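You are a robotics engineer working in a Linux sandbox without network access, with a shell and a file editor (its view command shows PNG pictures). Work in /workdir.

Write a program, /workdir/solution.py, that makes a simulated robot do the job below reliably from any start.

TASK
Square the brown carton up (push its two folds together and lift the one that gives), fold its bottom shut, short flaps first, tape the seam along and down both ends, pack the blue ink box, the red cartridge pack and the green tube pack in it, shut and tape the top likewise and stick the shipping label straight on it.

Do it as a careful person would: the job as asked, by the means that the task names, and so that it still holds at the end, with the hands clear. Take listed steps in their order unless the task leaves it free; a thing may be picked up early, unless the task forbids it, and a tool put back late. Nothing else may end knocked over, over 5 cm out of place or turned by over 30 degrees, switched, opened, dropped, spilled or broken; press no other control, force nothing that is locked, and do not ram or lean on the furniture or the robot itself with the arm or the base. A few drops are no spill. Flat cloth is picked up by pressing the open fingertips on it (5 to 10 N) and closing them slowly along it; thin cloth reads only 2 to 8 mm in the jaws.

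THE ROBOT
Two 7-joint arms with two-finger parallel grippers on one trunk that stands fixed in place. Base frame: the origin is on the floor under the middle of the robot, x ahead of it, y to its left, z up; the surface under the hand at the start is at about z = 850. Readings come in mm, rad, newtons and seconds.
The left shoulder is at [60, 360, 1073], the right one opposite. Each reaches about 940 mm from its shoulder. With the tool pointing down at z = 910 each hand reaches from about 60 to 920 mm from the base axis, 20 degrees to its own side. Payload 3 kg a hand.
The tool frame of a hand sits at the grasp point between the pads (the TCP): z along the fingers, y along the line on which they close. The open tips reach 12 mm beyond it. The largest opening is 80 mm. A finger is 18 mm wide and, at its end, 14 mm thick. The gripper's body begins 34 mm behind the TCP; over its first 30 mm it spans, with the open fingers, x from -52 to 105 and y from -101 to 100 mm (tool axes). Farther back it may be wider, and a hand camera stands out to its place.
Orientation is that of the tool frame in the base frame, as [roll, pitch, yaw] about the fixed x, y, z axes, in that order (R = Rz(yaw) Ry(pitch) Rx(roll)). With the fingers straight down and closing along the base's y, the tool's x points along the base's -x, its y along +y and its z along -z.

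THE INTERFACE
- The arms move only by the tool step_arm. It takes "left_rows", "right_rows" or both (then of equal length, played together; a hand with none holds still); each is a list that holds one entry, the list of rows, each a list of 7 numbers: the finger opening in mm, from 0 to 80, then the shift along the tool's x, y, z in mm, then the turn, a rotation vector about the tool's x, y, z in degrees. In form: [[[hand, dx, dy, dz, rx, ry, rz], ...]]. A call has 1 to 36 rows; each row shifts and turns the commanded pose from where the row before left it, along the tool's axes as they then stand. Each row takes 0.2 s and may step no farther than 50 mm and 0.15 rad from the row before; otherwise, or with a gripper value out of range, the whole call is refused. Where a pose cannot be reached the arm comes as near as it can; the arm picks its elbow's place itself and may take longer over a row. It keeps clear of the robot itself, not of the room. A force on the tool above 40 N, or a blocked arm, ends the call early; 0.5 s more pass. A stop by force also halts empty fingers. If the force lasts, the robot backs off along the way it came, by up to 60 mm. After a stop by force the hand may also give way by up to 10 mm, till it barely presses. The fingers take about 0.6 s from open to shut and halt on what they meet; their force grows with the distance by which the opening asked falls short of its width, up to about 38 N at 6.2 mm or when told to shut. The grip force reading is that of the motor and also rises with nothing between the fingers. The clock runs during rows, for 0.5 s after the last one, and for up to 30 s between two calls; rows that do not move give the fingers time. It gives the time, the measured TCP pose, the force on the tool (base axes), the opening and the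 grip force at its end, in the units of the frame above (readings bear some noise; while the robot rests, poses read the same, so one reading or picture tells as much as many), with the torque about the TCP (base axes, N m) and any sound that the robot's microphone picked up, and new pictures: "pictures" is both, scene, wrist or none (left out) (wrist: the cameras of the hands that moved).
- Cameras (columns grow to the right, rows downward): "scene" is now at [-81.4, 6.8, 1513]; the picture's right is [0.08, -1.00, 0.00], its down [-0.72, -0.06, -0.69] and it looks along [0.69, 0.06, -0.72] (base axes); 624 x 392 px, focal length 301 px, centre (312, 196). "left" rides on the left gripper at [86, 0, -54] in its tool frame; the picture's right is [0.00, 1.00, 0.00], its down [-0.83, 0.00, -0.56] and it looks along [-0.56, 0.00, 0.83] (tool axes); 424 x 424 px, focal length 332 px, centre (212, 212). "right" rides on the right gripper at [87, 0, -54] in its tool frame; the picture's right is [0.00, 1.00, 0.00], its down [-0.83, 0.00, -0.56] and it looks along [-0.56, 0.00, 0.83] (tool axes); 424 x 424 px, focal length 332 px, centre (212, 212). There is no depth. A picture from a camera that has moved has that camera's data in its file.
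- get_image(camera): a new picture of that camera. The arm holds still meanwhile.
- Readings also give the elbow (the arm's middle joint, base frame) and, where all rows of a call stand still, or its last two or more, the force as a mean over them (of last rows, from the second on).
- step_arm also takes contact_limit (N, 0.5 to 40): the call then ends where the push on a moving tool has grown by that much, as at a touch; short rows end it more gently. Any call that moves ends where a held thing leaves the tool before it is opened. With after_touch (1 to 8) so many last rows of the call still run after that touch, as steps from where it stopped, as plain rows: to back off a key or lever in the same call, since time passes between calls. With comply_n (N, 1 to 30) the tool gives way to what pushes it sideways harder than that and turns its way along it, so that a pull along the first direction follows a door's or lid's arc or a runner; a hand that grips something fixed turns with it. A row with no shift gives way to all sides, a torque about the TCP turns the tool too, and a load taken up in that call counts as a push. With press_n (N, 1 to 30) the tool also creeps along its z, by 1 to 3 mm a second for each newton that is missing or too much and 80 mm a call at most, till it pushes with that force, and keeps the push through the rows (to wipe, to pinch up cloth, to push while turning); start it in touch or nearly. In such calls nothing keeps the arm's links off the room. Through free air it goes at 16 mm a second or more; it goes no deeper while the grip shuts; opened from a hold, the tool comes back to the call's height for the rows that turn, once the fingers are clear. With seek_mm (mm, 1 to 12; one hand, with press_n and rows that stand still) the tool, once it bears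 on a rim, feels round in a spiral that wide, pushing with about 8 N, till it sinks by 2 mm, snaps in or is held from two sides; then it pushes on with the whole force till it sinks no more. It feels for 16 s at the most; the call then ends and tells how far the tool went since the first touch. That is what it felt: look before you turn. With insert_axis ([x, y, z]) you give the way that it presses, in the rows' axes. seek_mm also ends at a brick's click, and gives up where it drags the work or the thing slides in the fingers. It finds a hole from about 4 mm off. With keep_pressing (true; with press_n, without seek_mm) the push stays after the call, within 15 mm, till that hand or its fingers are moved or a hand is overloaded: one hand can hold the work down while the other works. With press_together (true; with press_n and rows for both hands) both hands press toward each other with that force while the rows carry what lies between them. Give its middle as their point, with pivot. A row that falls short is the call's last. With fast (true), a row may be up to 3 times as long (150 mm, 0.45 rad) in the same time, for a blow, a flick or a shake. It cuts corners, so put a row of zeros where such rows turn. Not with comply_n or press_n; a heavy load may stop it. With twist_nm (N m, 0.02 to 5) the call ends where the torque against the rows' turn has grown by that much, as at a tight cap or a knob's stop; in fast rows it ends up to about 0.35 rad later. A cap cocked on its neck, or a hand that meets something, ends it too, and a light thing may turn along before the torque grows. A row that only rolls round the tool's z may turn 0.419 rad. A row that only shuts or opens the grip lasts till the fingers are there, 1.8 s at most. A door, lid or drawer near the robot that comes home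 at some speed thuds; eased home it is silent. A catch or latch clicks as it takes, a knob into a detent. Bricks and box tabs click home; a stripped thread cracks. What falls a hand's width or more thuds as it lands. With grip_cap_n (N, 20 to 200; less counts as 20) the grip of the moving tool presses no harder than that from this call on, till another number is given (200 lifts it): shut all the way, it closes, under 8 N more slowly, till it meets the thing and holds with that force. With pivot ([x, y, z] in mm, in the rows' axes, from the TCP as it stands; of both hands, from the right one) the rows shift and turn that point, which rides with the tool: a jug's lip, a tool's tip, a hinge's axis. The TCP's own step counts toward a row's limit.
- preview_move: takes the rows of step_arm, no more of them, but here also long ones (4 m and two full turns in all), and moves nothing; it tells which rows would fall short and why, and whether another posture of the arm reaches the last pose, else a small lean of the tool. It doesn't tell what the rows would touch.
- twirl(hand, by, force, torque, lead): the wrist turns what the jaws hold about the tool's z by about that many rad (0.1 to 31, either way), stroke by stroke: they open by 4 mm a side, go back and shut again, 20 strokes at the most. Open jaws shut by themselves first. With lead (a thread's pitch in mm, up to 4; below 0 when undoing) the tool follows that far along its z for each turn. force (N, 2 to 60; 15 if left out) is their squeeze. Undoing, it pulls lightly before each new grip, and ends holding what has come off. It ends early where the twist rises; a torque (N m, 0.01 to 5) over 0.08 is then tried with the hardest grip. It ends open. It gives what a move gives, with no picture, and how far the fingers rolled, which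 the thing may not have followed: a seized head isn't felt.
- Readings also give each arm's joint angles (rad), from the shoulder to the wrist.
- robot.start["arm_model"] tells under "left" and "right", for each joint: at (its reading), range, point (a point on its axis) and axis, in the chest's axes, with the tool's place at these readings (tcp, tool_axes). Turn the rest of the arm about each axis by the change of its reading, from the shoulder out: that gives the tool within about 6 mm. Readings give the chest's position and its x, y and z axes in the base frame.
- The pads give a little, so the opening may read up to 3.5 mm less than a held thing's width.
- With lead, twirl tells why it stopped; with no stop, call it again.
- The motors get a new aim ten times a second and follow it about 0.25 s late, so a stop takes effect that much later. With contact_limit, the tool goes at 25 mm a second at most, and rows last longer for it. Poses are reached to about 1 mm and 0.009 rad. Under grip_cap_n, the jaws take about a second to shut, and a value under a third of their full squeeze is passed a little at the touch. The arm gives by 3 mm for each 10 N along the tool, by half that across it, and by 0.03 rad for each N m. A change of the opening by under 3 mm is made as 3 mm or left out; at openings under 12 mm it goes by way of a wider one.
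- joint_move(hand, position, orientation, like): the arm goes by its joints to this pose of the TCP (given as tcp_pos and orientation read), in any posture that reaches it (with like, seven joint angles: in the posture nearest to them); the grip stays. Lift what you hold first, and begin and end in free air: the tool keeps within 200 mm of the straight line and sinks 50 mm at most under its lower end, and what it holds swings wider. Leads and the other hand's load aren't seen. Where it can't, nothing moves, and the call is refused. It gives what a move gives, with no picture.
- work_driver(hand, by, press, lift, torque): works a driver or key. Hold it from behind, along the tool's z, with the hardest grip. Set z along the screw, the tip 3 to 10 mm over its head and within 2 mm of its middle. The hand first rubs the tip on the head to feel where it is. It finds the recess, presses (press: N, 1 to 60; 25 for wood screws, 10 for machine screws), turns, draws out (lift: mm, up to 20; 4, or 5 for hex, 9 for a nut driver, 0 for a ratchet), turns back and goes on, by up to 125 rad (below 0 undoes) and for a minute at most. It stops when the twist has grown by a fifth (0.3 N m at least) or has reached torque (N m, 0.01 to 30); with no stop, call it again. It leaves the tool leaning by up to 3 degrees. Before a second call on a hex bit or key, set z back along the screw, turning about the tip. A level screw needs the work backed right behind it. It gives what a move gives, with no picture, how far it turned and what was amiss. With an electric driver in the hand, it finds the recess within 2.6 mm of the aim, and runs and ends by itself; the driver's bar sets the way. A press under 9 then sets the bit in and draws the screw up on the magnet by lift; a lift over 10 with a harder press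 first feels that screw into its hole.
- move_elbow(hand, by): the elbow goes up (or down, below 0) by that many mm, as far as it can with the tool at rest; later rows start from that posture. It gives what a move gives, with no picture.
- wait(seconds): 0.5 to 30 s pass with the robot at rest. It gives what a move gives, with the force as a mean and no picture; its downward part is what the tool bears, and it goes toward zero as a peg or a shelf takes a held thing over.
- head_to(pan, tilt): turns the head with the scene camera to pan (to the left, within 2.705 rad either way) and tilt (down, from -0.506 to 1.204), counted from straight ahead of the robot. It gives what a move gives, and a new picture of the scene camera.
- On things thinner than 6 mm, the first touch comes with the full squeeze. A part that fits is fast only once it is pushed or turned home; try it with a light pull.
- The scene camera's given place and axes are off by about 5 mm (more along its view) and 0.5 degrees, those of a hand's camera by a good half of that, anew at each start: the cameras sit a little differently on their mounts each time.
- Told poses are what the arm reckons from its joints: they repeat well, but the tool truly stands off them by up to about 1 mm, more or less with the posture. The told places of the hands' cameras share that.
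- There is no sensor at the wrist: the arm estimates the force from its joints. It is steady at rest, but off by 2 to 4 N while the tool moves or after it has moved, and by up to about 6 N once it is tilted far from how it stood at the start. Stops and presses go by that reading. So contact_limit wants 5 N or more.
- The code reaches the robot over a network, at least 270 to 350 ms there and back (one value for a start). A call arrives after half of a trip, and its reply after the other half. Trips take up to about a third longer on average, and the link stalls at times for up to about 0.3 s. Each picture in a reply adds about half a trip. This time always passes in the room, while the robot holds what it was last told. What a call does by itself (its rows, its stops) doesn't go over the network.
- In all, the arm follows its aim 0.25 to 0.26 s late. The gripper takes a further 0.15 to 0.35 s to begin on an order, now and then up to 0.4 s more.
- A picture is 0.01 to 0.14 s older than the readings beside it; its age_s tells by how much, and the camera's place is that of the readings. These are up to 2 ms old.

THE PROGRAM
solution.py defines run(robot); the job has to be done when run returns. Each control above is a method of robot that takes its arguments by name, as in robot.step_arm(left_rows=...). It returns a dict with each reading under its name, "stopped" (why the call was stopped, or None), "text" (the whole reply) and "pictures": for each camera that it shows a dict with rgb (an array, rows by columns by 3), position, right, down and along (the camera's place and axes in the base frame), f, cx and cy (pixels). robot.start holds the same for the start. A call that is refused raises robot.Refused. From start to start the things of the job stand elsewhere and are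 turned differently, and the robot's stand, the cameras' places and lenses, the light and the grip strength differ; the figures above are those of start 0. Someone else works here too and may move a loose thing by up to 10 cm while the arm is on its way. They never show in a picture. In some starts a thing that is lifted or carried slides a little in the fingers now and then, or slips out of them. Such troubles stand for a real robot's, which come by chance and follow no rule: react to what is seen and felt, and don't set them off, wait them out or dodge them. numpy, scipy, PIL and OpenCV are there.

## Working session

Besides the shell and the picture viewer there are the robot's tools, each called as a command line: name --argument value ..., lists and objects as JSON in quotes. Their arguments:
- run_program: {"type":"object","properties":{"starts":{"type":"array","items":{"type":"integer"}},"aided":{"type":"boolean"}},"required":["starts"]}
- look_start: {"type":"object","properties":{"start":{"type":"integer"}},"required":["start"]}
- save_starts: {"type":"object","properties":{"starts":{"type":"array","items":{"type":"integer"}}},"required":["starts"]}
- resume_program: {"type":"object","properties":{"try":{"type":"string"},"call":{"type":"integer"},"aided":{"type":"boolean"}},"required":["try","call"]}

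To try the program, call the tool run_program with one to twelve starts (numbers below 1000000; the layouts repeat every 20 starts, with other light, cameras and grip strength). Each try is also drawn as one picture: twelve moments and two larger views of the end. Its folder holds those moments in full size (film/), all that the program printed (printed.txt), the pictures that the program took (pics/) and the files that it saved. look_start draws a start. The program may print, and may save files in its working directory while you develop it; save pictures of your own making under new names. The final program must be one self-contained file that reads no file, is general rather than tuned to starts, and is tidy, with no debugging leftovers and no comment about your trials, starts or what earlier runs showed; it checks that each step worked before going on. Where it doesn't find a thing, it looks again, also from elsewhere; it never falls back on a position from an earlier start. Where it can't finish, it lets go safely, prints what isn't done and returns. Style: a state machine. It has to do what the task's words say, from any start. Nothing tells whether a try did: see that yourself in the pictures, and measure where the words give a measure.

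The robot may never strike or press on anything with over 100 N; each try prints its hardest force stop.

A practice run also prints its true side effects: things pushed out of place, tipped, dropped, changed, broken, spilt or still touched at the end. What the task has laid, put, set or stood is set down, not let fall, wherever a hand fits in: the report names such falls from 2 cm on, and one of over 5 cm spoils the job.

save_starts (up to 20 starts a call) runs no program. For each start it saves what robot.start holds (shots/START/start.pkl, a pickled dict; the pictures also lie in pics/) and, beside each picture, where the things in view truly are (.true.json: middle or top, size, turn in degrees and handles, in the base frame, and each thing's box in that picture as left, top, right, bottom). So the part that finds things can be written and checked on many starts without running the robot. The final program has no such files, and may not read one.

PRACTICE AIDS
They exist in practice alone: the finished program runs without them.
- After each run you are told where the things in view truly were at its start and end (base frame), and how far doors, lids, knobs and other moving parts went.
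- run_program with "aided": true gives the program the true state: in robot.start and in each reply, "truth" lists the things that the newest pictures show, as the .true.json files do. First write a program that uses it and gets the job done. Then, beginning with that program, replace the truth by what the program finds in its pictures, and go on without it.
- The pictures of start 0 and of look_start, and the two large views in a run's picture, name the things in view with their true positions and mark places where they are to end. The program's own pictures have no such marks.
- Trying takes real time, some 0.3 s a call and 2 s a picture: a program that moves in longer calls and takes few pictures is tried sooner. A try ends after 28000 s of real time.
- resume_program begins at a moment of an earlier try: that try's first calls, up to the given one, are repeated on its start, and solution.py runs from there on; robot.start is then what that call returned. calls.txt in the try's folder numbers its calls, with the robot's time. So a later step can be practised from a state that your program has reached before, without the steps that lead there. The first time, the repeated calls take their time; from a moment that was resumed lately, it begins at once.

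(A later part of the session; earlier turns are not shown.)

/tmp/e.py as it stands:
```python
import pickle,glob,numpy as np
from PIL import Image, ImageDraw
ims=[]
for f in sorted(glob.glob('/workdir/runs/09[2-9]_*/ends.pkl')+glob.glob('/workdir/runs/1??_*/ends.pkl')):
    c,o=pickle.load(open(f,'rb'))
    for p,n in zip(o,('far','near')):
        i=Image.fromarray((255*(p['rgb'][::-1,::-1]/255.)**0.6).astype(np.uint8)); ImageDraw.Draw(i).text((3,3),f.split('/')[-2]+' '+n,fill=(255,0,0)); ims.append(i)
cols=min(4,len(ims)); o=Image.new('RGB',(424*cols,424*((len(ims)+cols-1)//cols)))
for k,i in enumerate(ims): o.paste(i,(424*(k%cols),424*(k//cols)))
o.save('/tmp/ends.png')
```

View /tmp/ends.png

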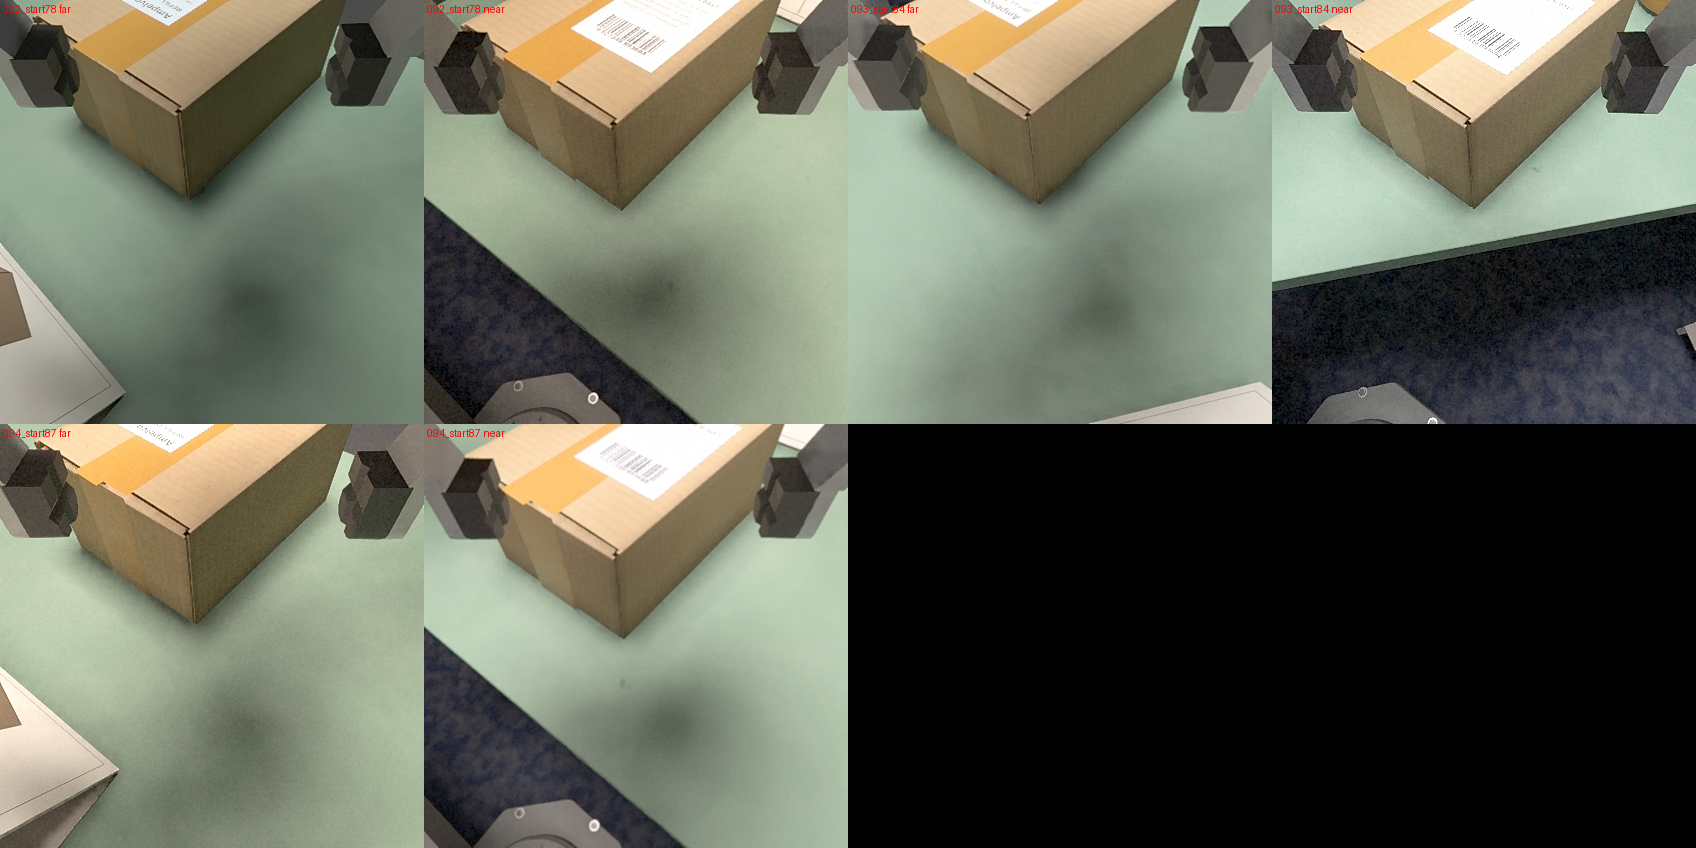

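```bash
cd /workdir; cp /tmp/inspect_solution.py solution.py
```

```text
(no output)
```

resume_program --try "091_start81" --call 493 --aided true

```text
start 81: the program ran to its end; ended at 1298 s after 4 calls; force stops 0; side effects: none; picture: runs/095_start81/film.png
truly, at the start (base frame, mm): brown carton middle [550.0, 25.0, 852.0], turned -90.0 degrees; blue ink box middle [444.0, 206.0, 872.0], turned -87.0 degrees; brown carton inside top [503.0, 25.0, 928.0], turned -90.0 degrees; red cartridge pack middle [683.0, 176.0, 867.0], turned 10.0 degrees; green tube pack middle [662.0, 341.0, 863.0], turned 179.0 degrees; shipping label middle [575.0, -490.0, 925.0], turned -90.0 degrees; red tape gun middle [569.0, -351.0, 879.0], turned 10.0 degrees; brown carton back top flap middle [641.0, -125.0, 861.0], turned to 0.0 degrees (shut 90.0, open 0.0); brown carton back wall middle [550.0, -125.0, 861.0], turned to 178.0 degrees (shut 90.0, open 0.0); brown carton back bottom flap middle [459.0, -125.0, 861.0], turned to 0.0 degrees (shut 90.0, open 0.0); label feeder middle [601.0, -490.0, 887.0], turned -90.0 degrees; brown carton left wall middle [550.0, 60.0, 858.0], turned to 2.0 degrees (shut 90.0, open 0.0); brown carton front top flap middle [641.0, 25.0, 852.0], turned to 0.0 degrees (shut 90.0, open 0.0); brown carton left bottom flap middle [463.0, 60.0, 858.0], turned to 0.0 degrees (shut 90.0, open 0.0); brown carton left top flap middle [637.0, 60.0, 858.0], turned to 0.0 degrees (shut 90.0, open 0.0); brown carton front bottom flap middle [459.0, 25.0, 852.0], turned to 0.0 degrees (shut 90.0, open 0.0)
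truly, at the end (base frame, mm): brown carton middle [577.0, 86.0, 905.0], turned -7.0 degrees; shipping label middle [562.0, -17.0, 960.0], turned -96.0 degrees; brown carton left top flap middle [497.0, 21.0, 954.0], turned to 89.8 degrees (shut 90.0, open 0.0); brown carton right top flap middle [643.0, -1.0, 954.0], turned to 89.8 degrees (shut 90.0, open 0.0); brown carton left wall middle [459.0, 24.0, 905.0], turned to 87.4 degrees (shut 90.0, open 0.0); brown carton back top flap middle [568.0, -29.0, 958.0], turned to 89.9 degrees (shut 90.0, open 0.0); brown carton right wall middle [681.0, -5.0, 905.0], turned to 87.4 degrees (shut 90.0, open 0.0); brown carton front top flap middle [572.0, 49.0, 958.0], turned to 90.1 degrees (shut 90.0, open 0.0); brown carton back wall middle [563.0, -67.0, 905.0], turned to 92.6 degrees (shut 90.0, open 0.0); carton leaflet middle [919.0, -20.0, 983.0], turned -90.0 degrees; red tape gun middle [568.0, -350.0, 879.0], turned 11.0 degrees
truly, parts that move: brown carton back top flap turns from 90 (shut) to 0 (open) degrees: 0 at the start, -70.5 to 90.3 on the way, 89.9 at the end; brown carton back wall turns from 90 (shut) to 0 (open) degrees: 178 at the start, 53.4 to 178 on the way, 92.6 at the end; brown carton back bottom flap turns from 90 (shut) to 0 (open) degrees: 0 at the start, 0 to 90.3 on the way, 90 at the end; brown carton left wall turns from 90 (shut) to 0 (open) degrees: 2 at the start, 2 to 126.6 on the way, 87.4 at the end; brown carton front top flap turns from 90 (shut) to 0 (open) degrees: 0 at the start, -71.4 to 90.3 on the way, 90.1 at the end; brown carton left bottom flap turns from 90 (shut) to 0 (open) degrees: 0 at the start, 0 to 90 on the way, 89.7 at the end; brown carton left top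 flap turns from 90 (shut) to 0 (open) degrees: 0 at the start, -3.9 to 102.7 on the way, 89.8 at the end; brown carton front bottom flap turns from 90 (shut) to 0 (open) degrees: 0 at the start, 0 to 90.2 on the way, 90 at the end
brown carton [577.0, 86.0, 905.0] -7.0
blue ink box [647.0, 5.0, 879.0] -95.0
red cartridge pack [568.0, 14.0, 870.0] -95.0
green tube pack [571.0, 16.0, 900.0] 84.0
shipping label [562.0, -17.0, 960.0] -96.0
label feeder [601.0, -490.0, 887.0] -90.0
red tape gun [568.0, -350.0, 879.0] 11.0
```

resume_program --try "091_start80" --call 396 --aided true

```text
start 80: the program ran to its end; ended at 1022 s after 4 calls; force stops 0; side effects: none; picture: runs/096_start80/film.png
truly, at the start (base frame, mm): brown carton middle [608.0, 75.0, 852.0], turned -49.0 degrees; blue ink box middle [320.0, 234.0, 872.0], turned 150.0 degrees; brown carton inside top [573.0, 44.0, 928.0], turned -49.0 degrees; red cartridge pack middle [424.0, 131.0, 867.0], turned 59.0 degrees; green tube pack middle [477.0, 273.0, 863.0], turned -42.0 degrees; shipping label middle [925.0, -390.0, 925.0], turned -16.0 degrees; brown carton back bottom flap middle [639.0, -98.0, 861.0], turned to 0.0 degrees (shut 90.0, open 0.0); brown carton front bottom flap middle [540.0, 15.0, 852.0], turned to 0.0 degrees (shut 90.0, open 0.0); brown carton left bottom flap middle [520.0, 44.0, 858.0], turned to 0.0 degrees (shut 90.0, open 0.0); brown carton left top flap middle [651.0, 159.0, 858.0], turned to 0.0 degrees (shut 90.0, open 0.0); brown carton back wall middle [708.0, -37.0, 861.0], turned to 178.0 degrees (shut 90.0, open 0.0); brown carton left wall middle [585.0, 102.0, 858.0], turned to 2.0 degrees (shut 90.0, open 0.0); brown carton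 front top flap middle [677.0, 136.0, 852.0], turned to 0.0 degrees (shut 90.0, open 0.0); brown carton back top flap middle [776.0, 23.0, 861.0], turned to 0.0 degrees (shut 90.0, open 0.0); red tape gun middle [837.0, -170.0, 879.0], turned 54.0 degrees; carton leaflet middle [922.0, 191.0, 983.0], turned -40.0 degrees
truly, at the end (base frame, mm): brown carton middle [579.0, 86.0, 905.0], turned -7.0 degrees; shipping label middle [559.0, -14.0, 960.0], turned -98.0 degrees; brown carton left top flap middle [494.0, 19.0, 954.0], turned to 89.8 degrees (shut 90.0, open 0.0); brown carton right top flap middle [640.0, 2.0, 954.0], turned to 89.8 degrees (shut 90.0, open 0.0); brown carton left wall middle [456.0, 24.0, 905.0], turned to 91.5 degrees (shut 90.0, open 0.0); brown carton back top flap middle [560.0, -28.0, 958.0], turned to 89.9 degrees (shut 90.0, open 0.0); brown carton right wall middle [678.0, -4.0, 905.0], turned to 91.5 degrees (shut 90.0, open 0.0); brown carton front top flap middle [574.0, 48.0, 958.0], turned to 90.1 degrees (shut 90.0, open 0.0); brown carton back wall middle [555.0, -66.0, 905.0], turned to 88.5 degrees (shut 90.0, open 0.0); carton leaflet middle [922.0, 191.0, 983.0], turned -40.0 degrees; red tape gun middle [836.0, -169.0, 879.0], turned 55.0 degrees
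truly, parts that move: brown carton back bottom flap turns from 90 (shut) to 0 (open) degrees: 0 at the start, 0 to 90.3 on the way, 90 at the end; brown carton front bottom flap turns from 90 (shut) to 0 (open) degrees: 0 at the start, 0 to 90.3 on the way, 90 at the end; brown carton left bottom flap turns from 90 (shut) to 0 (open) degrees: 0 at the start, 0 to 90 on the way, 89.7 at the end; brown carton left top flap turns from 90 (shut) to 0 (open) degrees: 0 at the start, -3.2 to 101.6 on the way, 89.8 at the end; brown carton back wall turns from 90 (shut) to 0 (open) degrees: 178 at the start, 53.2 to 178 on the way, 88.5 at the end; brown carton left wall turns from 90 (shut) to 0 (open) degrees: 2 at the start, 2 to 126.8 on the way, 91.5 at the end; brown carton front top flap turns from 90 (shut) to 0 (open) degrees: 0 at the start, -69.5 to 90.3 on the way, 90.1 at the end; brown carton back top flap turns from 90 (shut) to 0 (open) degrees: 0 at the start, -69.9 to 90.3 on the way, 89.9 at the end
brown carton [579.0, 86.0, 905.0] -7.0
brown carton inside None -7.0
green tube pack [567.0, 11.0, 900.0] -98.0
shipping label [559.0, -14.0, 960.0] -98.0
```

resume_program --try "091_start83" --call 408 --aided true

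```text
start 83: the program ran to its end; ended at 991 s after 4 calls; force stops 0; side effects: none; picture: runs/097_start83/film.png
truly, at the start (base frame, mm): brown carton middle [550.0, 25.0, 852.0], turned -90.0 degrees; blue ink box middle [702.0, 375.0, 872.0], turned -84.0 degrees; brown carton inside top [503.0, 25.0, 928.0], turned -90.0 degrees; red cartridge pack middle [567.0, 374.0, 867.0], turned -171.0 degrees; green tube pack middle [716.0, 210.0, 863.0], turned -143.0 degrees; shipping label middle [575.0, -490.0, 925.0], turned -90.0 degrees; brown carton back top flap middle [641.0, -125.0, 861.0], turned to 0.0 degrees (shut 90.0, open 0.0); brown carton back wall middle [550.0, -125.0, 861.0], turned to 178.0 degrees (shut 90.0, open 0.0); red tape gun middle [569.0, -351.0, 879.0], turned 10.0 degrees; brown carton back bottom flap middle [459.0, -125.0, 861.0], turned to 0.0 degrees (shut 90.0, open 0.0); carton leaflet middle [919.0, -20.0, 983.0], turned -90.0 degrees; brown carton front top flap middle [641.0, 25.0, 852.0], turned to 0.0 degrees (shut 90.0, open 0.0); brown carton left top flap middle [637.0, 60.0, 858.0], turned to 0.0 degrees (shut 90.0, open 0.0); brown carton left wall middle [550.0, 60.0, 858.0], turned to 2.0 degrees (shut 90.0, open 0.0); label feeder middle [601.0, -490.0, 887.0], turned -90.0 degrees; brown carton front bottom flap middle [459.0, 25.0, 852.0], turned to 0.0 degrees (shut 90.0, open 0.0)
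truly, at the end (base frame, mm): brown carton middle [576.0, 86.0, 905.0], turned -7.0 degrees; shipping label middle [561.0, -16.0, 960.0], turned -96.0 degrees; brown carton left top flap middle [495.0, 20.0, 954.0], turned to 89.7 degrees (shut 90.0, open 0.0); brown carton right top flap middle [641.0, -1.0, 954.0], turned to 89.7 degrees (shut 90.0, open 0.0); brown carton left wall middle [457.0, 24.0, 905.0], turned to 87.9 degrees (shut 90.0, open 0.0); brown carton back top flap middle [566.0, -29.0, 958.0], turned to 89.8 degrees (shut 90.0, open 0.0); brown carton right wall middle [679.0, -5.0, 905.0], turned to 87.9 degrees (shut 90.0, open 0.0); brown carton front top flap middle [571.0, 48.0, 958.0], turned to 89.9 degrees (shut 90.0, open 0.0); brown carton back wall middle [561.0, -67.0, 905.0], turned to 92.1 degrees (shut 90.0, open 0.0); carton leaflet middle [919.0, -20.0, 983.0], turned -90.0 degrees; red tape gun middle [571.0, -351.0, 879.0], turned 10.0 degrees
truly, parts that move: brown carton back top flap turns from 90 (shut) to 0 (open) degrees: 0 at the start, -71 to 90.3 on the way, 89.8 at the end; brown carton back wall turns from 90 (shut) to 0 (open) degrees: 178 at the start, 53.2 to 178 on the way, 92.1 at the end; brown carton back bottom flap turns from 90 (shut) to 0 (open) degrees: 0 at the start, 0 to 90.3 on the way, 90 at the end; brown carton front top flap turns from 90 (shut) to 0 (open) degrees: 0 at the start, -71.5 to 90.2 on the way, 89.9 at the end; brown carton left top flap turns from 90 (shut) to 0 (open) degrees: 0 at the start, -3.7 to 101.4 on the way, 89.7 at the end; brown carton left wall turns from 90 (shut) to 0 (open) degrees: 2 at the start, 2 to 126.8 on the way, 87.9 at the end; brown carton front bottom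 flap turns from 90 (shut) to 0 (open) degrees: 0 at the start, 0 to 90.1 on the way, 90 at the end; brown carton left bottom flap turns from 90 (shut) to 0 (open) degrees: 0 at the start, 0 to 90 on the way, 89.7 at the end
brown carton [576.0, 86.0, 905.0] -7.0
blue ink box [640.0, 5.0, 879.0] -95.0
red cartridge pack [563.0, 10.0, 870.0] 85.0
green tube pack [568.0, 10.0, 900.0] -96.0
shipping label [561.0, -16.0, 960.0] -96.0
label feeder [601.0, -490.0, 887.0] -90.0
red tape gun [571.0, -351.0, 879.0] 10.0
```

```bash
cd /workdir; cp keep/final_091.py solution.py; sed -i 's/09\[2-9\]/09[5-9]/' /tmp/e.py; python3 /tmp/e.py
```

```text
(no output)
```

View /tmp/ends.png

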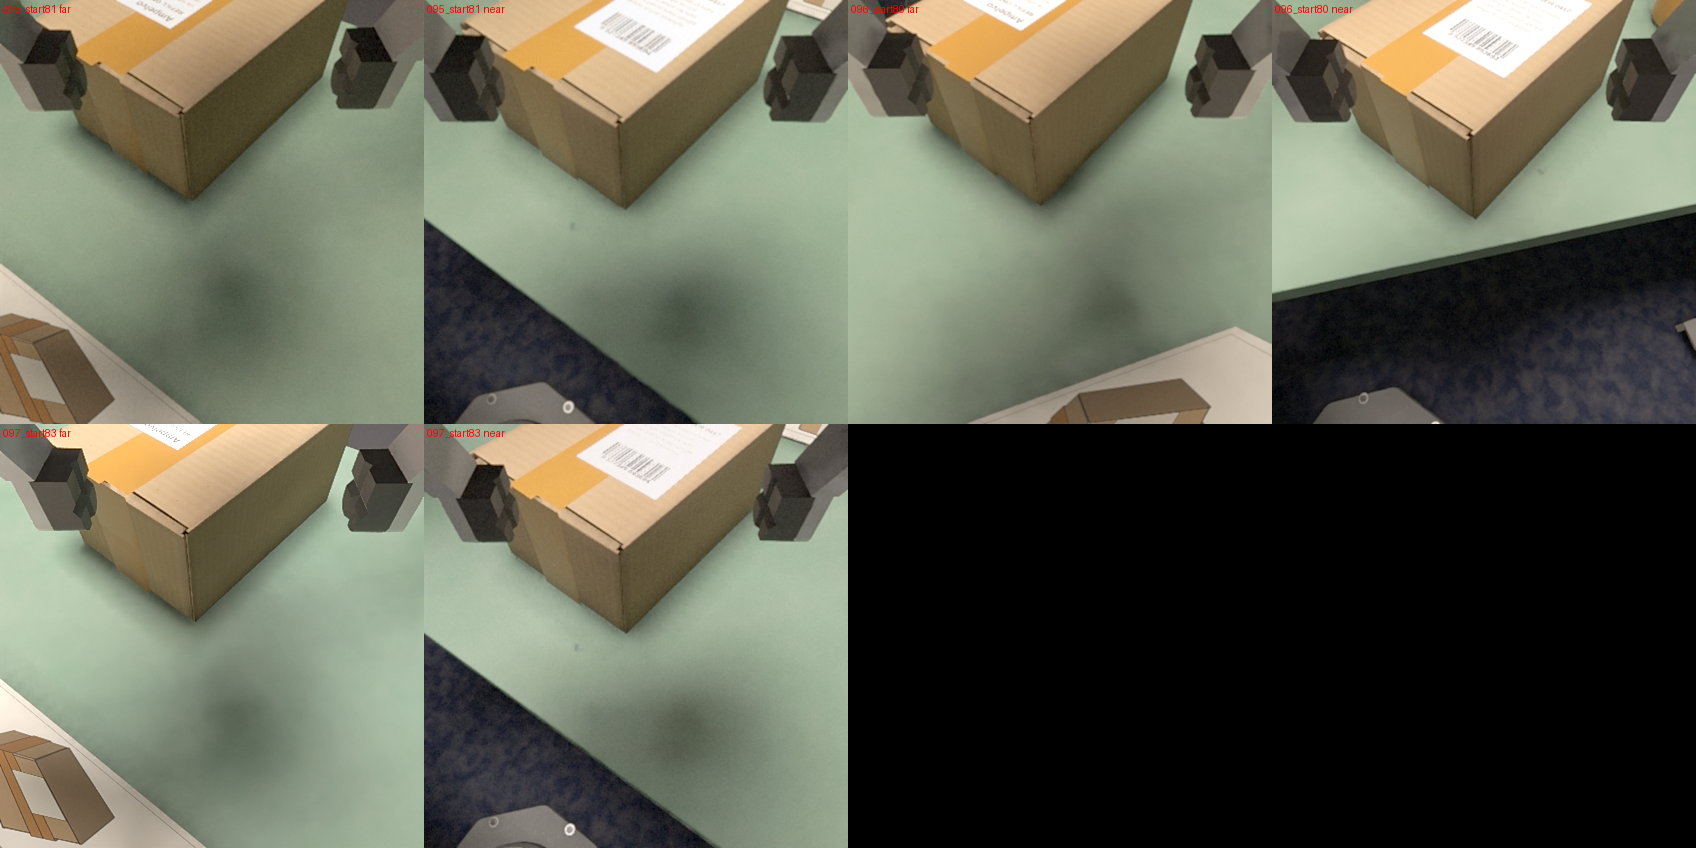

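```bash
cd /workdir; cp /tmp/inspect_solution.py solution.py
```

```text
(no output)
```

resume_program --try "091_start86" --call 466 --aided true

```text
start 86: the program ran to its end; ended at 1231 s after 4 calls; force stops 0; side effects: none; picture: runs/098_start86/film.png
truly, at the start (base frame, mm): brown carton middle [536.0, -13.0, 852.0], turned -81.0 degrees; blue ink box middle [422.0, 240.0, 872.0], turned -62.0 degrees; brown carton inside top [489.0, -21.0, 928.0], turned -81.0 degrees; red cartridge pack middle [542.0, 349.0, 867.0], turned 86.0 degrees; green tube pack middle [742.0, 348.0, 863.0], turned 116.0 degrees; shipping label middle [609.0, -518.0, 925.0], turned -91.0 degrees; brown carton back wall middle [559.0, -161.0, 861.0], turned to 178.0 degrees (shut 90.0, open 0.0); brown carton back top flap middle [649.0, -147.0, 861.0], turned to 0.0 degrees (shut 90.0, open 0.0); red tape gun middle [577.0, -366.0, 879.0], turned -3.0 degrees; brown carton back bottom flap middle [469.0, -175.0, 861.0], turned to 0.0 degrees (shut 90.0, open 0.0); brown carton front top flap middle [626.0, 1.0, 852.0], turned to 0.0 degrees (shut 90.0, open 0.0); brown carton left top flap middle [617.0, 35.0, 858.0], turned to 0.0 degrees (shut 90.0, open 0.0); brown carton left wall middle [531.0, 21.0, 858.0], turned to 2.0 degrees (shut 90.0, open 0.0); brown carton front bottom flap middle [446.0, -27.0, 852.0], turned to 0.0 degrees (shut 90.0, open 0.0); brown carton left bottom flap middle [444.0, 8.0, 858.0], turned to 0.0 degrees (shut 90.0, open 0.0); label feeder middle [635.0, -518.0, 887.0], turned -91.0 degrees
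truly, at the end (base frame, mm): brown carton middle [513.0, 147.0, 905.0], turned -4.0 degrees; shipping label middle [506.0, 44.0, 960.0], turned -93.0 degrees; brown carton left top flap middle [436.0, 76.0, 954.0], turned to 89.8 degrees (shut 90.0, open 0.0); brown carton right top flap middle [583.0, 65.0, 954.0], turned to 89.8 degrees (shut 90.0, open 0.0); brown carton left wall middle [398.0, 78.0, 905.0], turned to 89.2 degrees (shut 90.0, open 0.0); brown carton back top flap middle [508.0, 32.0, 958.0], turned to 90.0 degrees (shut 90.0, open 0.0); brown carton right wall middle [621.0, 63.0, 905.0], turned to 89.2 degrees (shut 90.0, open 0.0); brown carton front top flap middle [511.0, 109.0, 958.0], turned to 90.1 degrees (shut 90.0, open 0.0); brown carton back wall middle [505.0, -6.0, 905.0], turned to 90.8 degrees (shut 90.0, open 0.0); carton leaflet middle [865.0, 15.0, 983.0], turned -86.0 degrees; red tape gun middle [577.0, -366.0, 879.0], turned -2.0 degrees
truly, parts that move: brown carton back wall turns from 90 (shut) to 0 (open) degrees: 178 at the start, 53.4 to 178 on the way, 90.8 at the end; brown carton back top flap turns from 90 (shut) to 0 (open) degrees: 0 at the start, -71.4 to 90.3 on the way, 90 at the end; brown carton back bottom flap turns from 90 (shut) to 0 (open) degrees: 0 at the start, 0 to 90.3 on the way, 90 at the end; brown carton front top flap turns from 90 (shut) to 0 (open) degrees: 0 at the start, -70.4 to 90.3 on the way, 90.1 at the end; brown carton left top flap turns from 90 (shut) to 0 (open) degrees: 0 at the start, -3.5 to 101.8 on the way, 89.8 at the end; brown carton left wall turns from 90 (shut) to 0 (open) degrees: 2 at the start, 2 to 126.6 on the way, 89.2 at the end; brown carton front bottom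 flap turns from 90 (shut) to 0 (open) degrees: 0 at the start, 0 to 90.3 on the way, 90 at the end; brown carton left bottom flap turns from 90 (shut) to 0 (open) degrees: 0 at the start, 0 to 90 on the way, 89.7 at the end
brown carton [513.0, 147.0, 905.0] -4.0
red cartridge pack [503.0, 72.0, 870.0] 86.0
green tube pack [507.0, 73.0, 900.0] 87.0
shipping label [506.0, 44.0, 960.0] -93.0
red tape gun [577.0, -366.0, 879.0] -2.0
label feeder [635.0, -518.0, 887.0] -91.0
```

resume_program --try "091_start79" --call 334 --aided true

```text
start 79: the program ran to its end; ended at 867 s after 4 calls; force stops 0; side effects: none; picture: runs/099_start79/film.png
truly, at the start (base frame, mm): brown carton middle [474.0, 17.0, 852.0], turned -86.0 degrees; blue ink box middle [442.0, 360.0, 872.0], turned -8.0 degrees; brown carton inside top [427.0, 13.0, 928.0], turned -86.0 degrees; red cartridge pack middle [514.0, 188.0, 867.0], turned -4.0 degrees; green tube pack middle [658.0, 213.0, 863.0], turned 89.0 degrees; shipping label middle [602.0, -528.0, 925.0], turned -90.0 degrees; red tape gun middle [598.0, -328.0, 879.0], turned 21.0 degrees; brown carton back top flap middle [576.0, -125.0, 861.0], turned to 0.0 degrees (shut 90.0, open 0.0); brown carton back wall middle [485.0, -133.0, 861.0], turned to 178.0 degrees (shut 90.0, open 0.0); brown carton back bottom flap middle [394.0, -140.0, 861.0], turned to 0.0 degrees (shut 90.0, open 0.0); brown carton left top flap middle [558.0, 59.0, 858.0], turned to 0.0 degrees (shut 90.0, open 0.0); brown carton left wall middle [471.0, 52.0, 858.0], turned to 2.0 degrees (shut 90.0, open 0.0); label feeder middle [628.0, -528.0, 887.0], turned -90.0 degrees; brown carton front top flap middle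 [565.0, 24.0, 852.0], turned to 0.0 degrees (shut 90.0, open 0.0); brown carton left bottom flap middle [384.0, 45.0, 858.0], turned to 0.0 degrees (shut 90.0, open 0.0); brown carton front bottom flap middle [382.0, 10.0, 852.0], turned to 0.0 degrees (shut 90.0, open 0.0)
truly, at the end (base frame, mm): brown carton middle [561.0, 106.0, 905.0], turned -8.0 degrees; shipping label middle [545.0, 4.0, 960.0], turned -97.0 degrees; brown carton left top flap middle [479.0, 40.0, 954.0], turned to 89.8 degrees (shut 90.0, open 0.0); brown carton right top flap middle [625.0, 20.0, 954.0], turned to 89.8 degrees (shut 90.0, open 0.0); brown carton left wall middle [441.0, 45.0, 905.0], turned to 89.6 degrees (shut 90.0, open 0.0); carton leaflet middle [874.0, 94.0, 983.0], turned -94.0 degrees; brown carton back top flap middle [547.0, -8.0, 958.0], turned to 90.0 degrees (shut 90.0, open 0.0); brown carton right wall middle [662.0, 15.0, 905.0], turned to 89.6 degrees (shut 90.0, open 0.0); brown carton front top flap middle [556.0, 69.0, 958.0], turned to 90.1 degrees (shut 90.0, open 0.0); brown carton back wall middle [542.0, -46.0, 905.0], turned to 90.4 degrees (shut 90.0, open 0.0); red tape gun middle [603.0, -328.0, 879.0], turned 21.0 degrees
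truly, parts that move: brown carton back top flap turns from 90 (shut) to 0 (open) degrees: 0 at the start, -70.4 to 90.3 on the way, 90 at the end; brown carton back wall turns from 90 (shut) to 0 (open) degrees: 178 at the start, 52.9 to 178 on the way, 90.4 at the end; brown carton back bottom flap turns from 90 (shut) to 0 (open) degrees: 0 at the start, 0 to 90.3 on the way, 90 at the end; brown carton left top flap turns from 90 (shut) to 0 (open) degrees: 0 at the start, -2.1 to 102.6 on the way, 89.8 at the end; brown carton left wall turns from 90 (shut) to 0 (open) degrees: 2 at the start, 2 to 127.1 on the way, 89.6 at the end; brown carton front top flap turns from 90 (shut) to 0 (open) degrees: 0 at the start, -70.4 to 90.3 on the way, 90.1 at the end; brown carton left bottom flap turns from 90 (shut) to 0 (open) degrees: 0 at the start, 0 to 90 on the way, 89.7 at the end; brown carton front bottom flap turns from 90 (shut) to 0 (open) degrees: 0 at the start, 0 to 90.2 on the way, 90 at the end
brown carton [561.0, 106.0, 905.0] -8.0
blue ink box [623.0, 21.0, 879.0] -99.0
red cartridge pack [547.0, 32.0, 870.0] -98.0
green tube pack [550.0, 29.0, 900.0] 83.0
shipping label [545.0, 4.0, 960.0] -97.0
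label feeder [628.0, -528.0, 887.0] -90.0
red tape gun [603.0, -328.0, 879.0] 21.0
```

resume_program --try "091_start82" --call 354 --aided true

```text
start 82: the program ran to its end; ended at 897 s after 4 calls; force stops 0; side effects: none; picture: runs/100_start82/film.png
truly, at the start (base frame, mm): brown carton middle [566.0, 8.0, 852.0], turned -81.0 degrees; blue ink box middle [498.0, 349.0, 872.0], turned -20.0 degrees; brown carton inside top [520.0, 0.0, 928.0], turned -81.0 degrees; red cartridge pack middle [495.0, 196.0, 867.0], turned 104.0 degrees; green tube pack middle [622.0, 354.0, 863.0], turned 90.0 degrees; shipping label middle [603.0, -513.0, 925.0], turned -90.0 degrees; brown carton back wall middle [591.0, -140.0, 861.0], turned to 178.0 degrees (shut 90.0, open 0.0); brown carton back top flap middle [681.0, -125.0, 861.0], turned to 0.0 degrees (shut 90.0, open 0.0); red tape gun middle [660.0, -338.0, 879.0], turned 10.0 degrees; brown carton back bottom flap middle [501.0, -155.0, 861.0], turned to 0.0 degrees (shut 90.0, open 0.0); brown carton left wall middle [561.0, 42.0, 858.0], turned to 2.0 degrees (shut 90.0, open 0.0); brown carton left top flap middle [647.0, 56.0, 858.0], turned to 0.0 degrees (shut 90.0, open 0.0); brown carton front top flap middle [656.0, 22.0, 852.0], turned to 0.0 degrees (shut 90.0, open 0.0); brown carton left bottom flap middle [474.0, 28.0, 858.0], turned to 0.0 degrees (shut 90.0, open 0.0); brown carton front bottom flap middle [476.0, -7.0, 852.0], turned to 0.0 degrees (shut 90.0, open 0.0); carton leaflet middle [860.0, 35.0, 983.0], turned -70.0 degrees
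truly, at the end (base frame, mm): brown carton middle [530.0, 127.0, 905.0], turned -8.0 degrees; shipping label middle [513.0, 28.0, 960.0], turned -99.0 degrees; brown carton left top flap middle [446.0, 61.0, 954.0], turned to 89.8 degrees (shut 90.0, open 0.0); brown carton right top flap middle [592.0, 41.0, 954.0], turned to 89.8 degrees (shut 90.0, open 0.0); brown carton left wall middle [408.0, 66.0, 905.0], turned to 90.2 degrees (shut 90.0, open 0.0); brown carton back top flap middle [513.0, 12.0, 958.0], turned to 90.1 degrees (shut 90.0, open 0.0); brown carton right wall middle [630.0, 35.0, 905.0], turned to 90.2 degrees (shut 90.0, open 0.0); brown carton front top flap middle [525.0, 89.0, 958.0], turned to 90.1 degrees (shut 90.0, open 0.0); brown carton back wall middle [508.0, -25.0, 905.0], turned to 89.8 degrees (shut 90.0, open 0.0); carton leaflet middle [860.0, 35.0, 983.0], turned -70.0 degrees
truly, parts that move: brown carton back wall turns from 90 (shut) to 0 (open) degrees: 178 at the start, 53.3 to 178 on the way, 89.8 at the end; brown carton back top flap turns from 90 (shut) to 0 (open) degrees: 0 at the start, -70.6 to 90.3 on the way, 90.1 at the end; brown carton back bottom flap turns from 90 (shut) to 0 (open) degrees: 0 at the start, 0 to 90.3 on the way, 90 at the end; brown carton left wall turns from 90 (shut) to 0 (open) degrees: 2 at the start, 2 to 126.7 on the way, 90.2 at the end; brown carton left top flap turns from 90 (shut) to 0 (open) degrees: 0 at the start, -2.8 to 101.6 on the way, 89.8 at the end; brown carton front top flap turns from 90 (shut) to 0 (open) degrees: 0 at the start, -71.2 to 90.3 on the way, 90.1 at the end; brown carton left bottom flap turns from 90 (shut) to 0 (open) degrees: 0 at the start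, 0 to 90 on the way, 89.7 at the end; brown carton front bottom flap turns from 90 (shut) to 0 (open) degrees: 0 at the start, 0 to 90.3 on the way, 90 at the end
brown carton [530.0, 127.0, 905.0] -8.0
blue ink box [588.0, 44.0, 879.0] -98.0
red cartridge pack [513.0, 53.0, 870.0] 82.0
green tube pack [518.0, 48.0, 900.0] 82.0
shipping label [513.0, 28.0, 960.0] -99.0
label feeder [629.0, -513.0, 887.0] -90.0
red tape gun [663.0, -329.0, 879.0] 10.0
```

```bash
cd /workdir; cp keep/final_091.py solution.py; sed -i 's/09\[5-9\]/09[8-9]/' /tmp/e.py; python3 /tmp/e.py
```

```text
(no output)
```

View /tmp/ends.png

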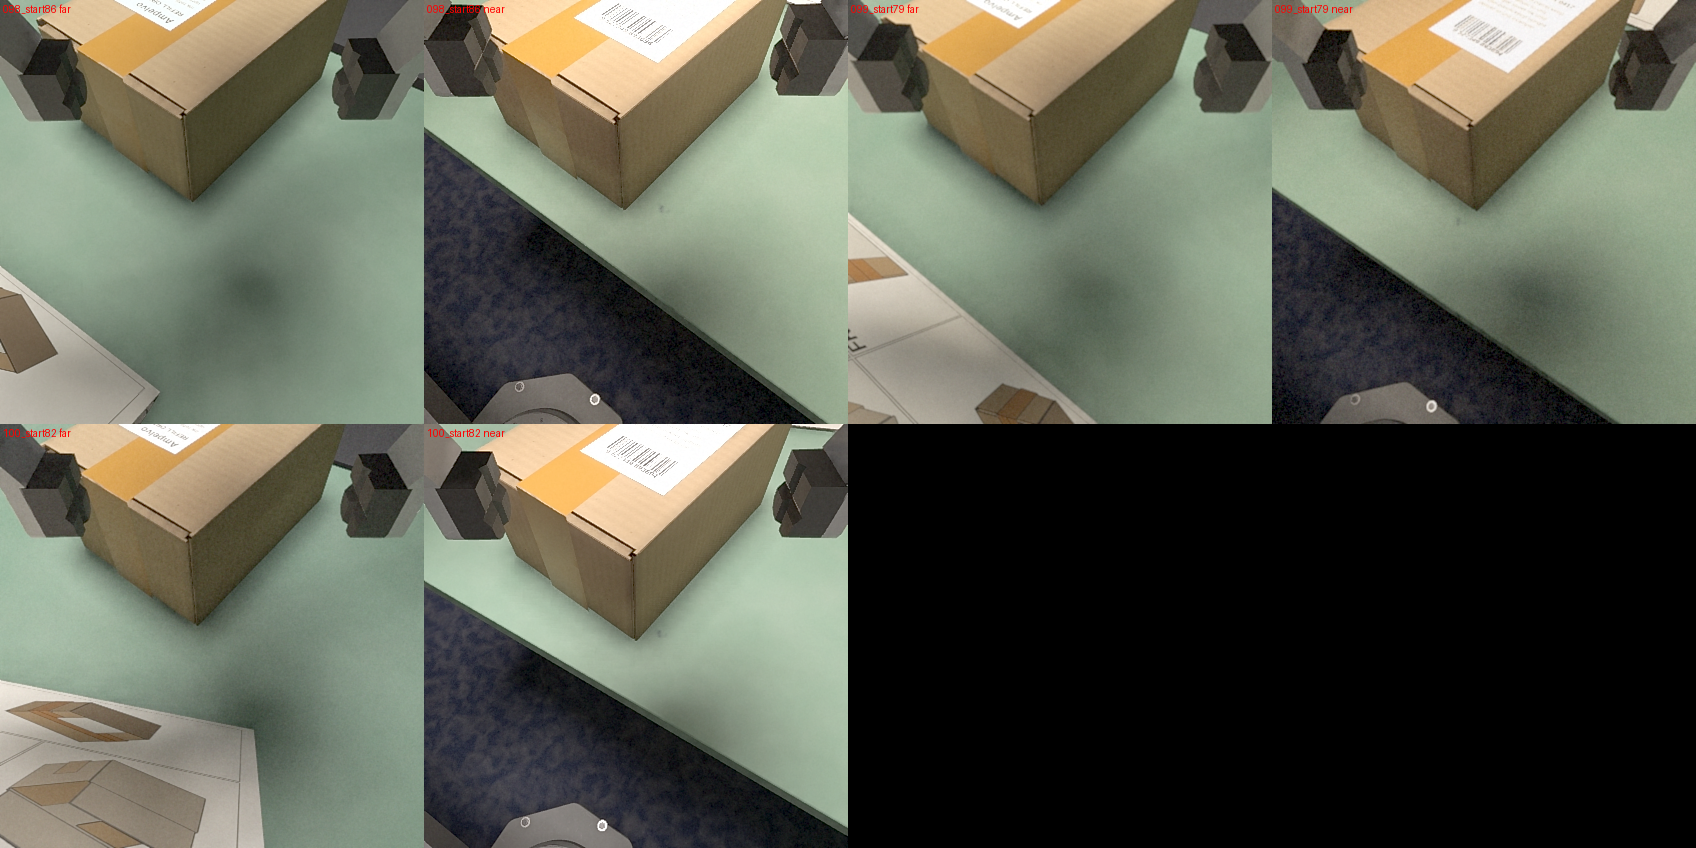

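```bash
cd /workdir; cp /tmp/inspect_solution.py solution.py
```

```text
(no output)
```

resume_program --try "091_start85" --call 347 --aided true

```text
start 85: the program ran to its end; ended at 876 s after 4 calls; force stops 0; side effects: none; picture: runs/101_start85/film.png
truly, at the start (base frame, mm): brown carton middle [561.0, 35.0, 852.0], turned -77.0 degrees; blue ink box middle [512.0, 299.0, 872.0], turned 72.0 degrees; brown carton inside top [515.0, 24.0, 928.0], turned -77.0 degrees; red cartridge pack middle [706.0, 225.0, 867.0], turned 116.0 degrees; green tube pack middle [599.0, 319.0, 863.0], turned -93.0 degrees; shipping label middle [588.0, -520.0, 925.0], turned -116.0 degrees; red tape gun middle [547.0, -330.0, 879.0], turned 17.0 degrees; brown carton back bottom flap middle [506.0, -132.0, 861.0], turned to 0.0 degrees (shut 90.0, open 0.0); brown carton back wall middle [595.0, -112.0, 861.0], turned to 178.0 degrees (shut 90.0, open 0.0); brown carton back top flap middle [684.0, -91.0, 861.0], turned to 0.0 degrees (shut 90.0, open 0.0); brown carton front bottom flap middle [472.0, 14.0, 852.0], turned to 0.0 degrees (shut 90.0, open 0.0); brown carton left wall middle [553.0, 69.0, 858.0], turned to 2.0 degrees (shut 90.0, open 0.0); brown carton left top flap middle [639.0, 88.0, 858.0], turned to 0.0 degrees (shut 90.0, open 0.0); brown carton left bottom flap middle [468.0, 49.0, 858.0], turned to 0.0 degrees (shut 90.0, open 0.0); brown carton front top flap middle [650.0, 55.0, 852.0], turned to 0.0 degrees (shut 90.0, open 0.0); label feeder middle [611.0, -531.0, 887.0], turned -116.0 degrees
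truly, at the end (base frame, mm): brown carton middle [576.0, 86.0, 905.0], turned -7.0 degrees; shipping label middle [563.0, -14.0, 960.0], turned -97.0 degrees; brown carton left top flap middle [496.0, 20.0, 954.0], turned to 89.8 degrees (shut 90.0, open 0.0); brown carton right top flap middle [642.0, -1.0, 954.0], turned to 89.8 degrees (shut 90.0, open 0.0); brown carton left wall middle [458.0, 23.0, 905.0], turned to 87.7 degrees (shut 90.0, open 0.0); brown carton back top flap middle [567.0, -29.0, 958.0], turned to 90.1 degrees (shut 90.0, open 0.0); brown carton right wall middle [680.0, -4.0, 905.0], turned to 87.7 degrees (shut 90.0, open 0.0); brown carton front top flap middle [571.0, 48.0, 958.0], turned to 90.1 degrees (shut 90.0, open 0.0); brown carton back wall middle [563.0, -67.0, 905.0], turned to 92.3 degrees (shut 90.0, open 0.0); carton leaflet middle [919.0, -92.0, 983.0], turned -89.0 degrees; red tape gun middle [551.0, -327.0, 879.0], turned 19.0 degrees
truly, parts that move: brown carton back bottom flap turns from 90 (shut) to 0 (open) degrees: 0 at the start, 0 to 90.2 on the way, 90 at the end; brown carton back wall turns from 90 (shut) to 0 (open) degrees: 178 at the start, 52.8 to 178 on the way, 92.3 at the end; brown carton back top flap turns from 90 (shut) to 0 (open) degrees: 0 at the start, -70.5 to 90.3 on the way, 90.1 at the end; brown carton front bottom flap turns from 90 (shut) to 0 (open) degrees: 0 at the start, 0 to 90 on the way, 90 at the end; brown carton left wall turns from 90 (shut) to 0 (open) degrees: 2 at the start, 2 to 127.2 on the way, 87.7 at the end; brown carton left top flap turns from 90 (shut) to 0 (open) degrees: 0 at the start, -2.6 to 102 on the way, 89.8 at the end; brown carton left bottom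 flap turns from 90 (shut) to 0 (open) degrees: 0 at the start, 0 to 89.9 on the way, 89.7 at the end; brown carton front top flap turns from 90 (shut) to 0 (open) degrees: 0 at the start, -70.2 to 90.3 on the way, 90.1 at the end
brown carton [576.0, 86.0, 905.0] -7.0
blue ink box [643.0, 4.0, 879.0] 85.0
brown carton inside None -7.0
red cartridge pack [563.0, 14.0, 870.0] 86.0
green tube pack [571.0, 11.0, 900.0] -95.0
shipping label [563.0, -14.0, 960.0] -97.0
red tape gun [551.0, -327.0, 879.0] 19.0
label feeder [611.0, -531.0, 887.0] -116.0
```

```bash
cd /workdir; cp keep/final_091.py solution.py; sed -i 's/09\[8-9\]/none/; s/1??_/101_/' /tmp/e.py; python3 /tmp/e.py; for s in 78 83 87; do cmp solution.py runs/091_start$s/solution.py && echo "identical to the file tried on $s"; done; python3 -m py_compile solution.py && echo compiles; grep -n -E 'DBG|truth|open\(|pickle|\.save\(|np\.load|imread' solution.py; grep -n -E '^(import|from) ' solution.py; tail -3 solution.py
```

```text
identical to the file tried on 78
identical to the file tried on 83
identical to the file tried on 87
compiles
5:import collections
6:import contextlib
7:import functools
8:import itertools
10:import cv2
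11:import numpy as np
12:from scipy.spatial.transform import Rotation
def run(robot):
    job = Job(robot)
    job.run(job.look_around)
```

View /tmp/ends.png

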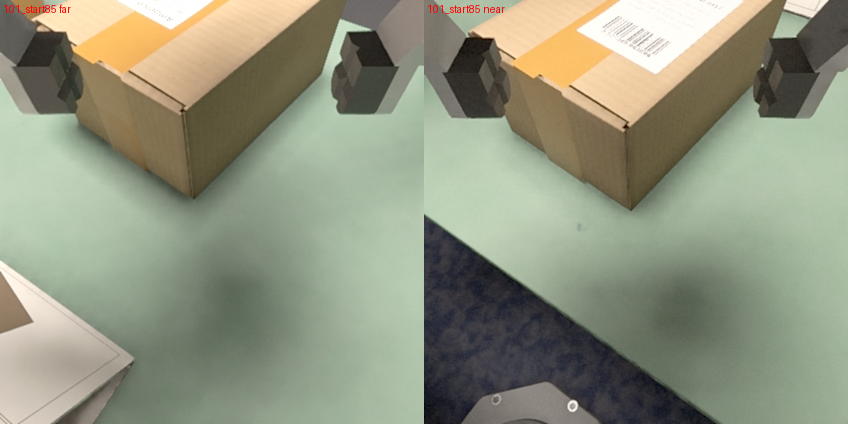

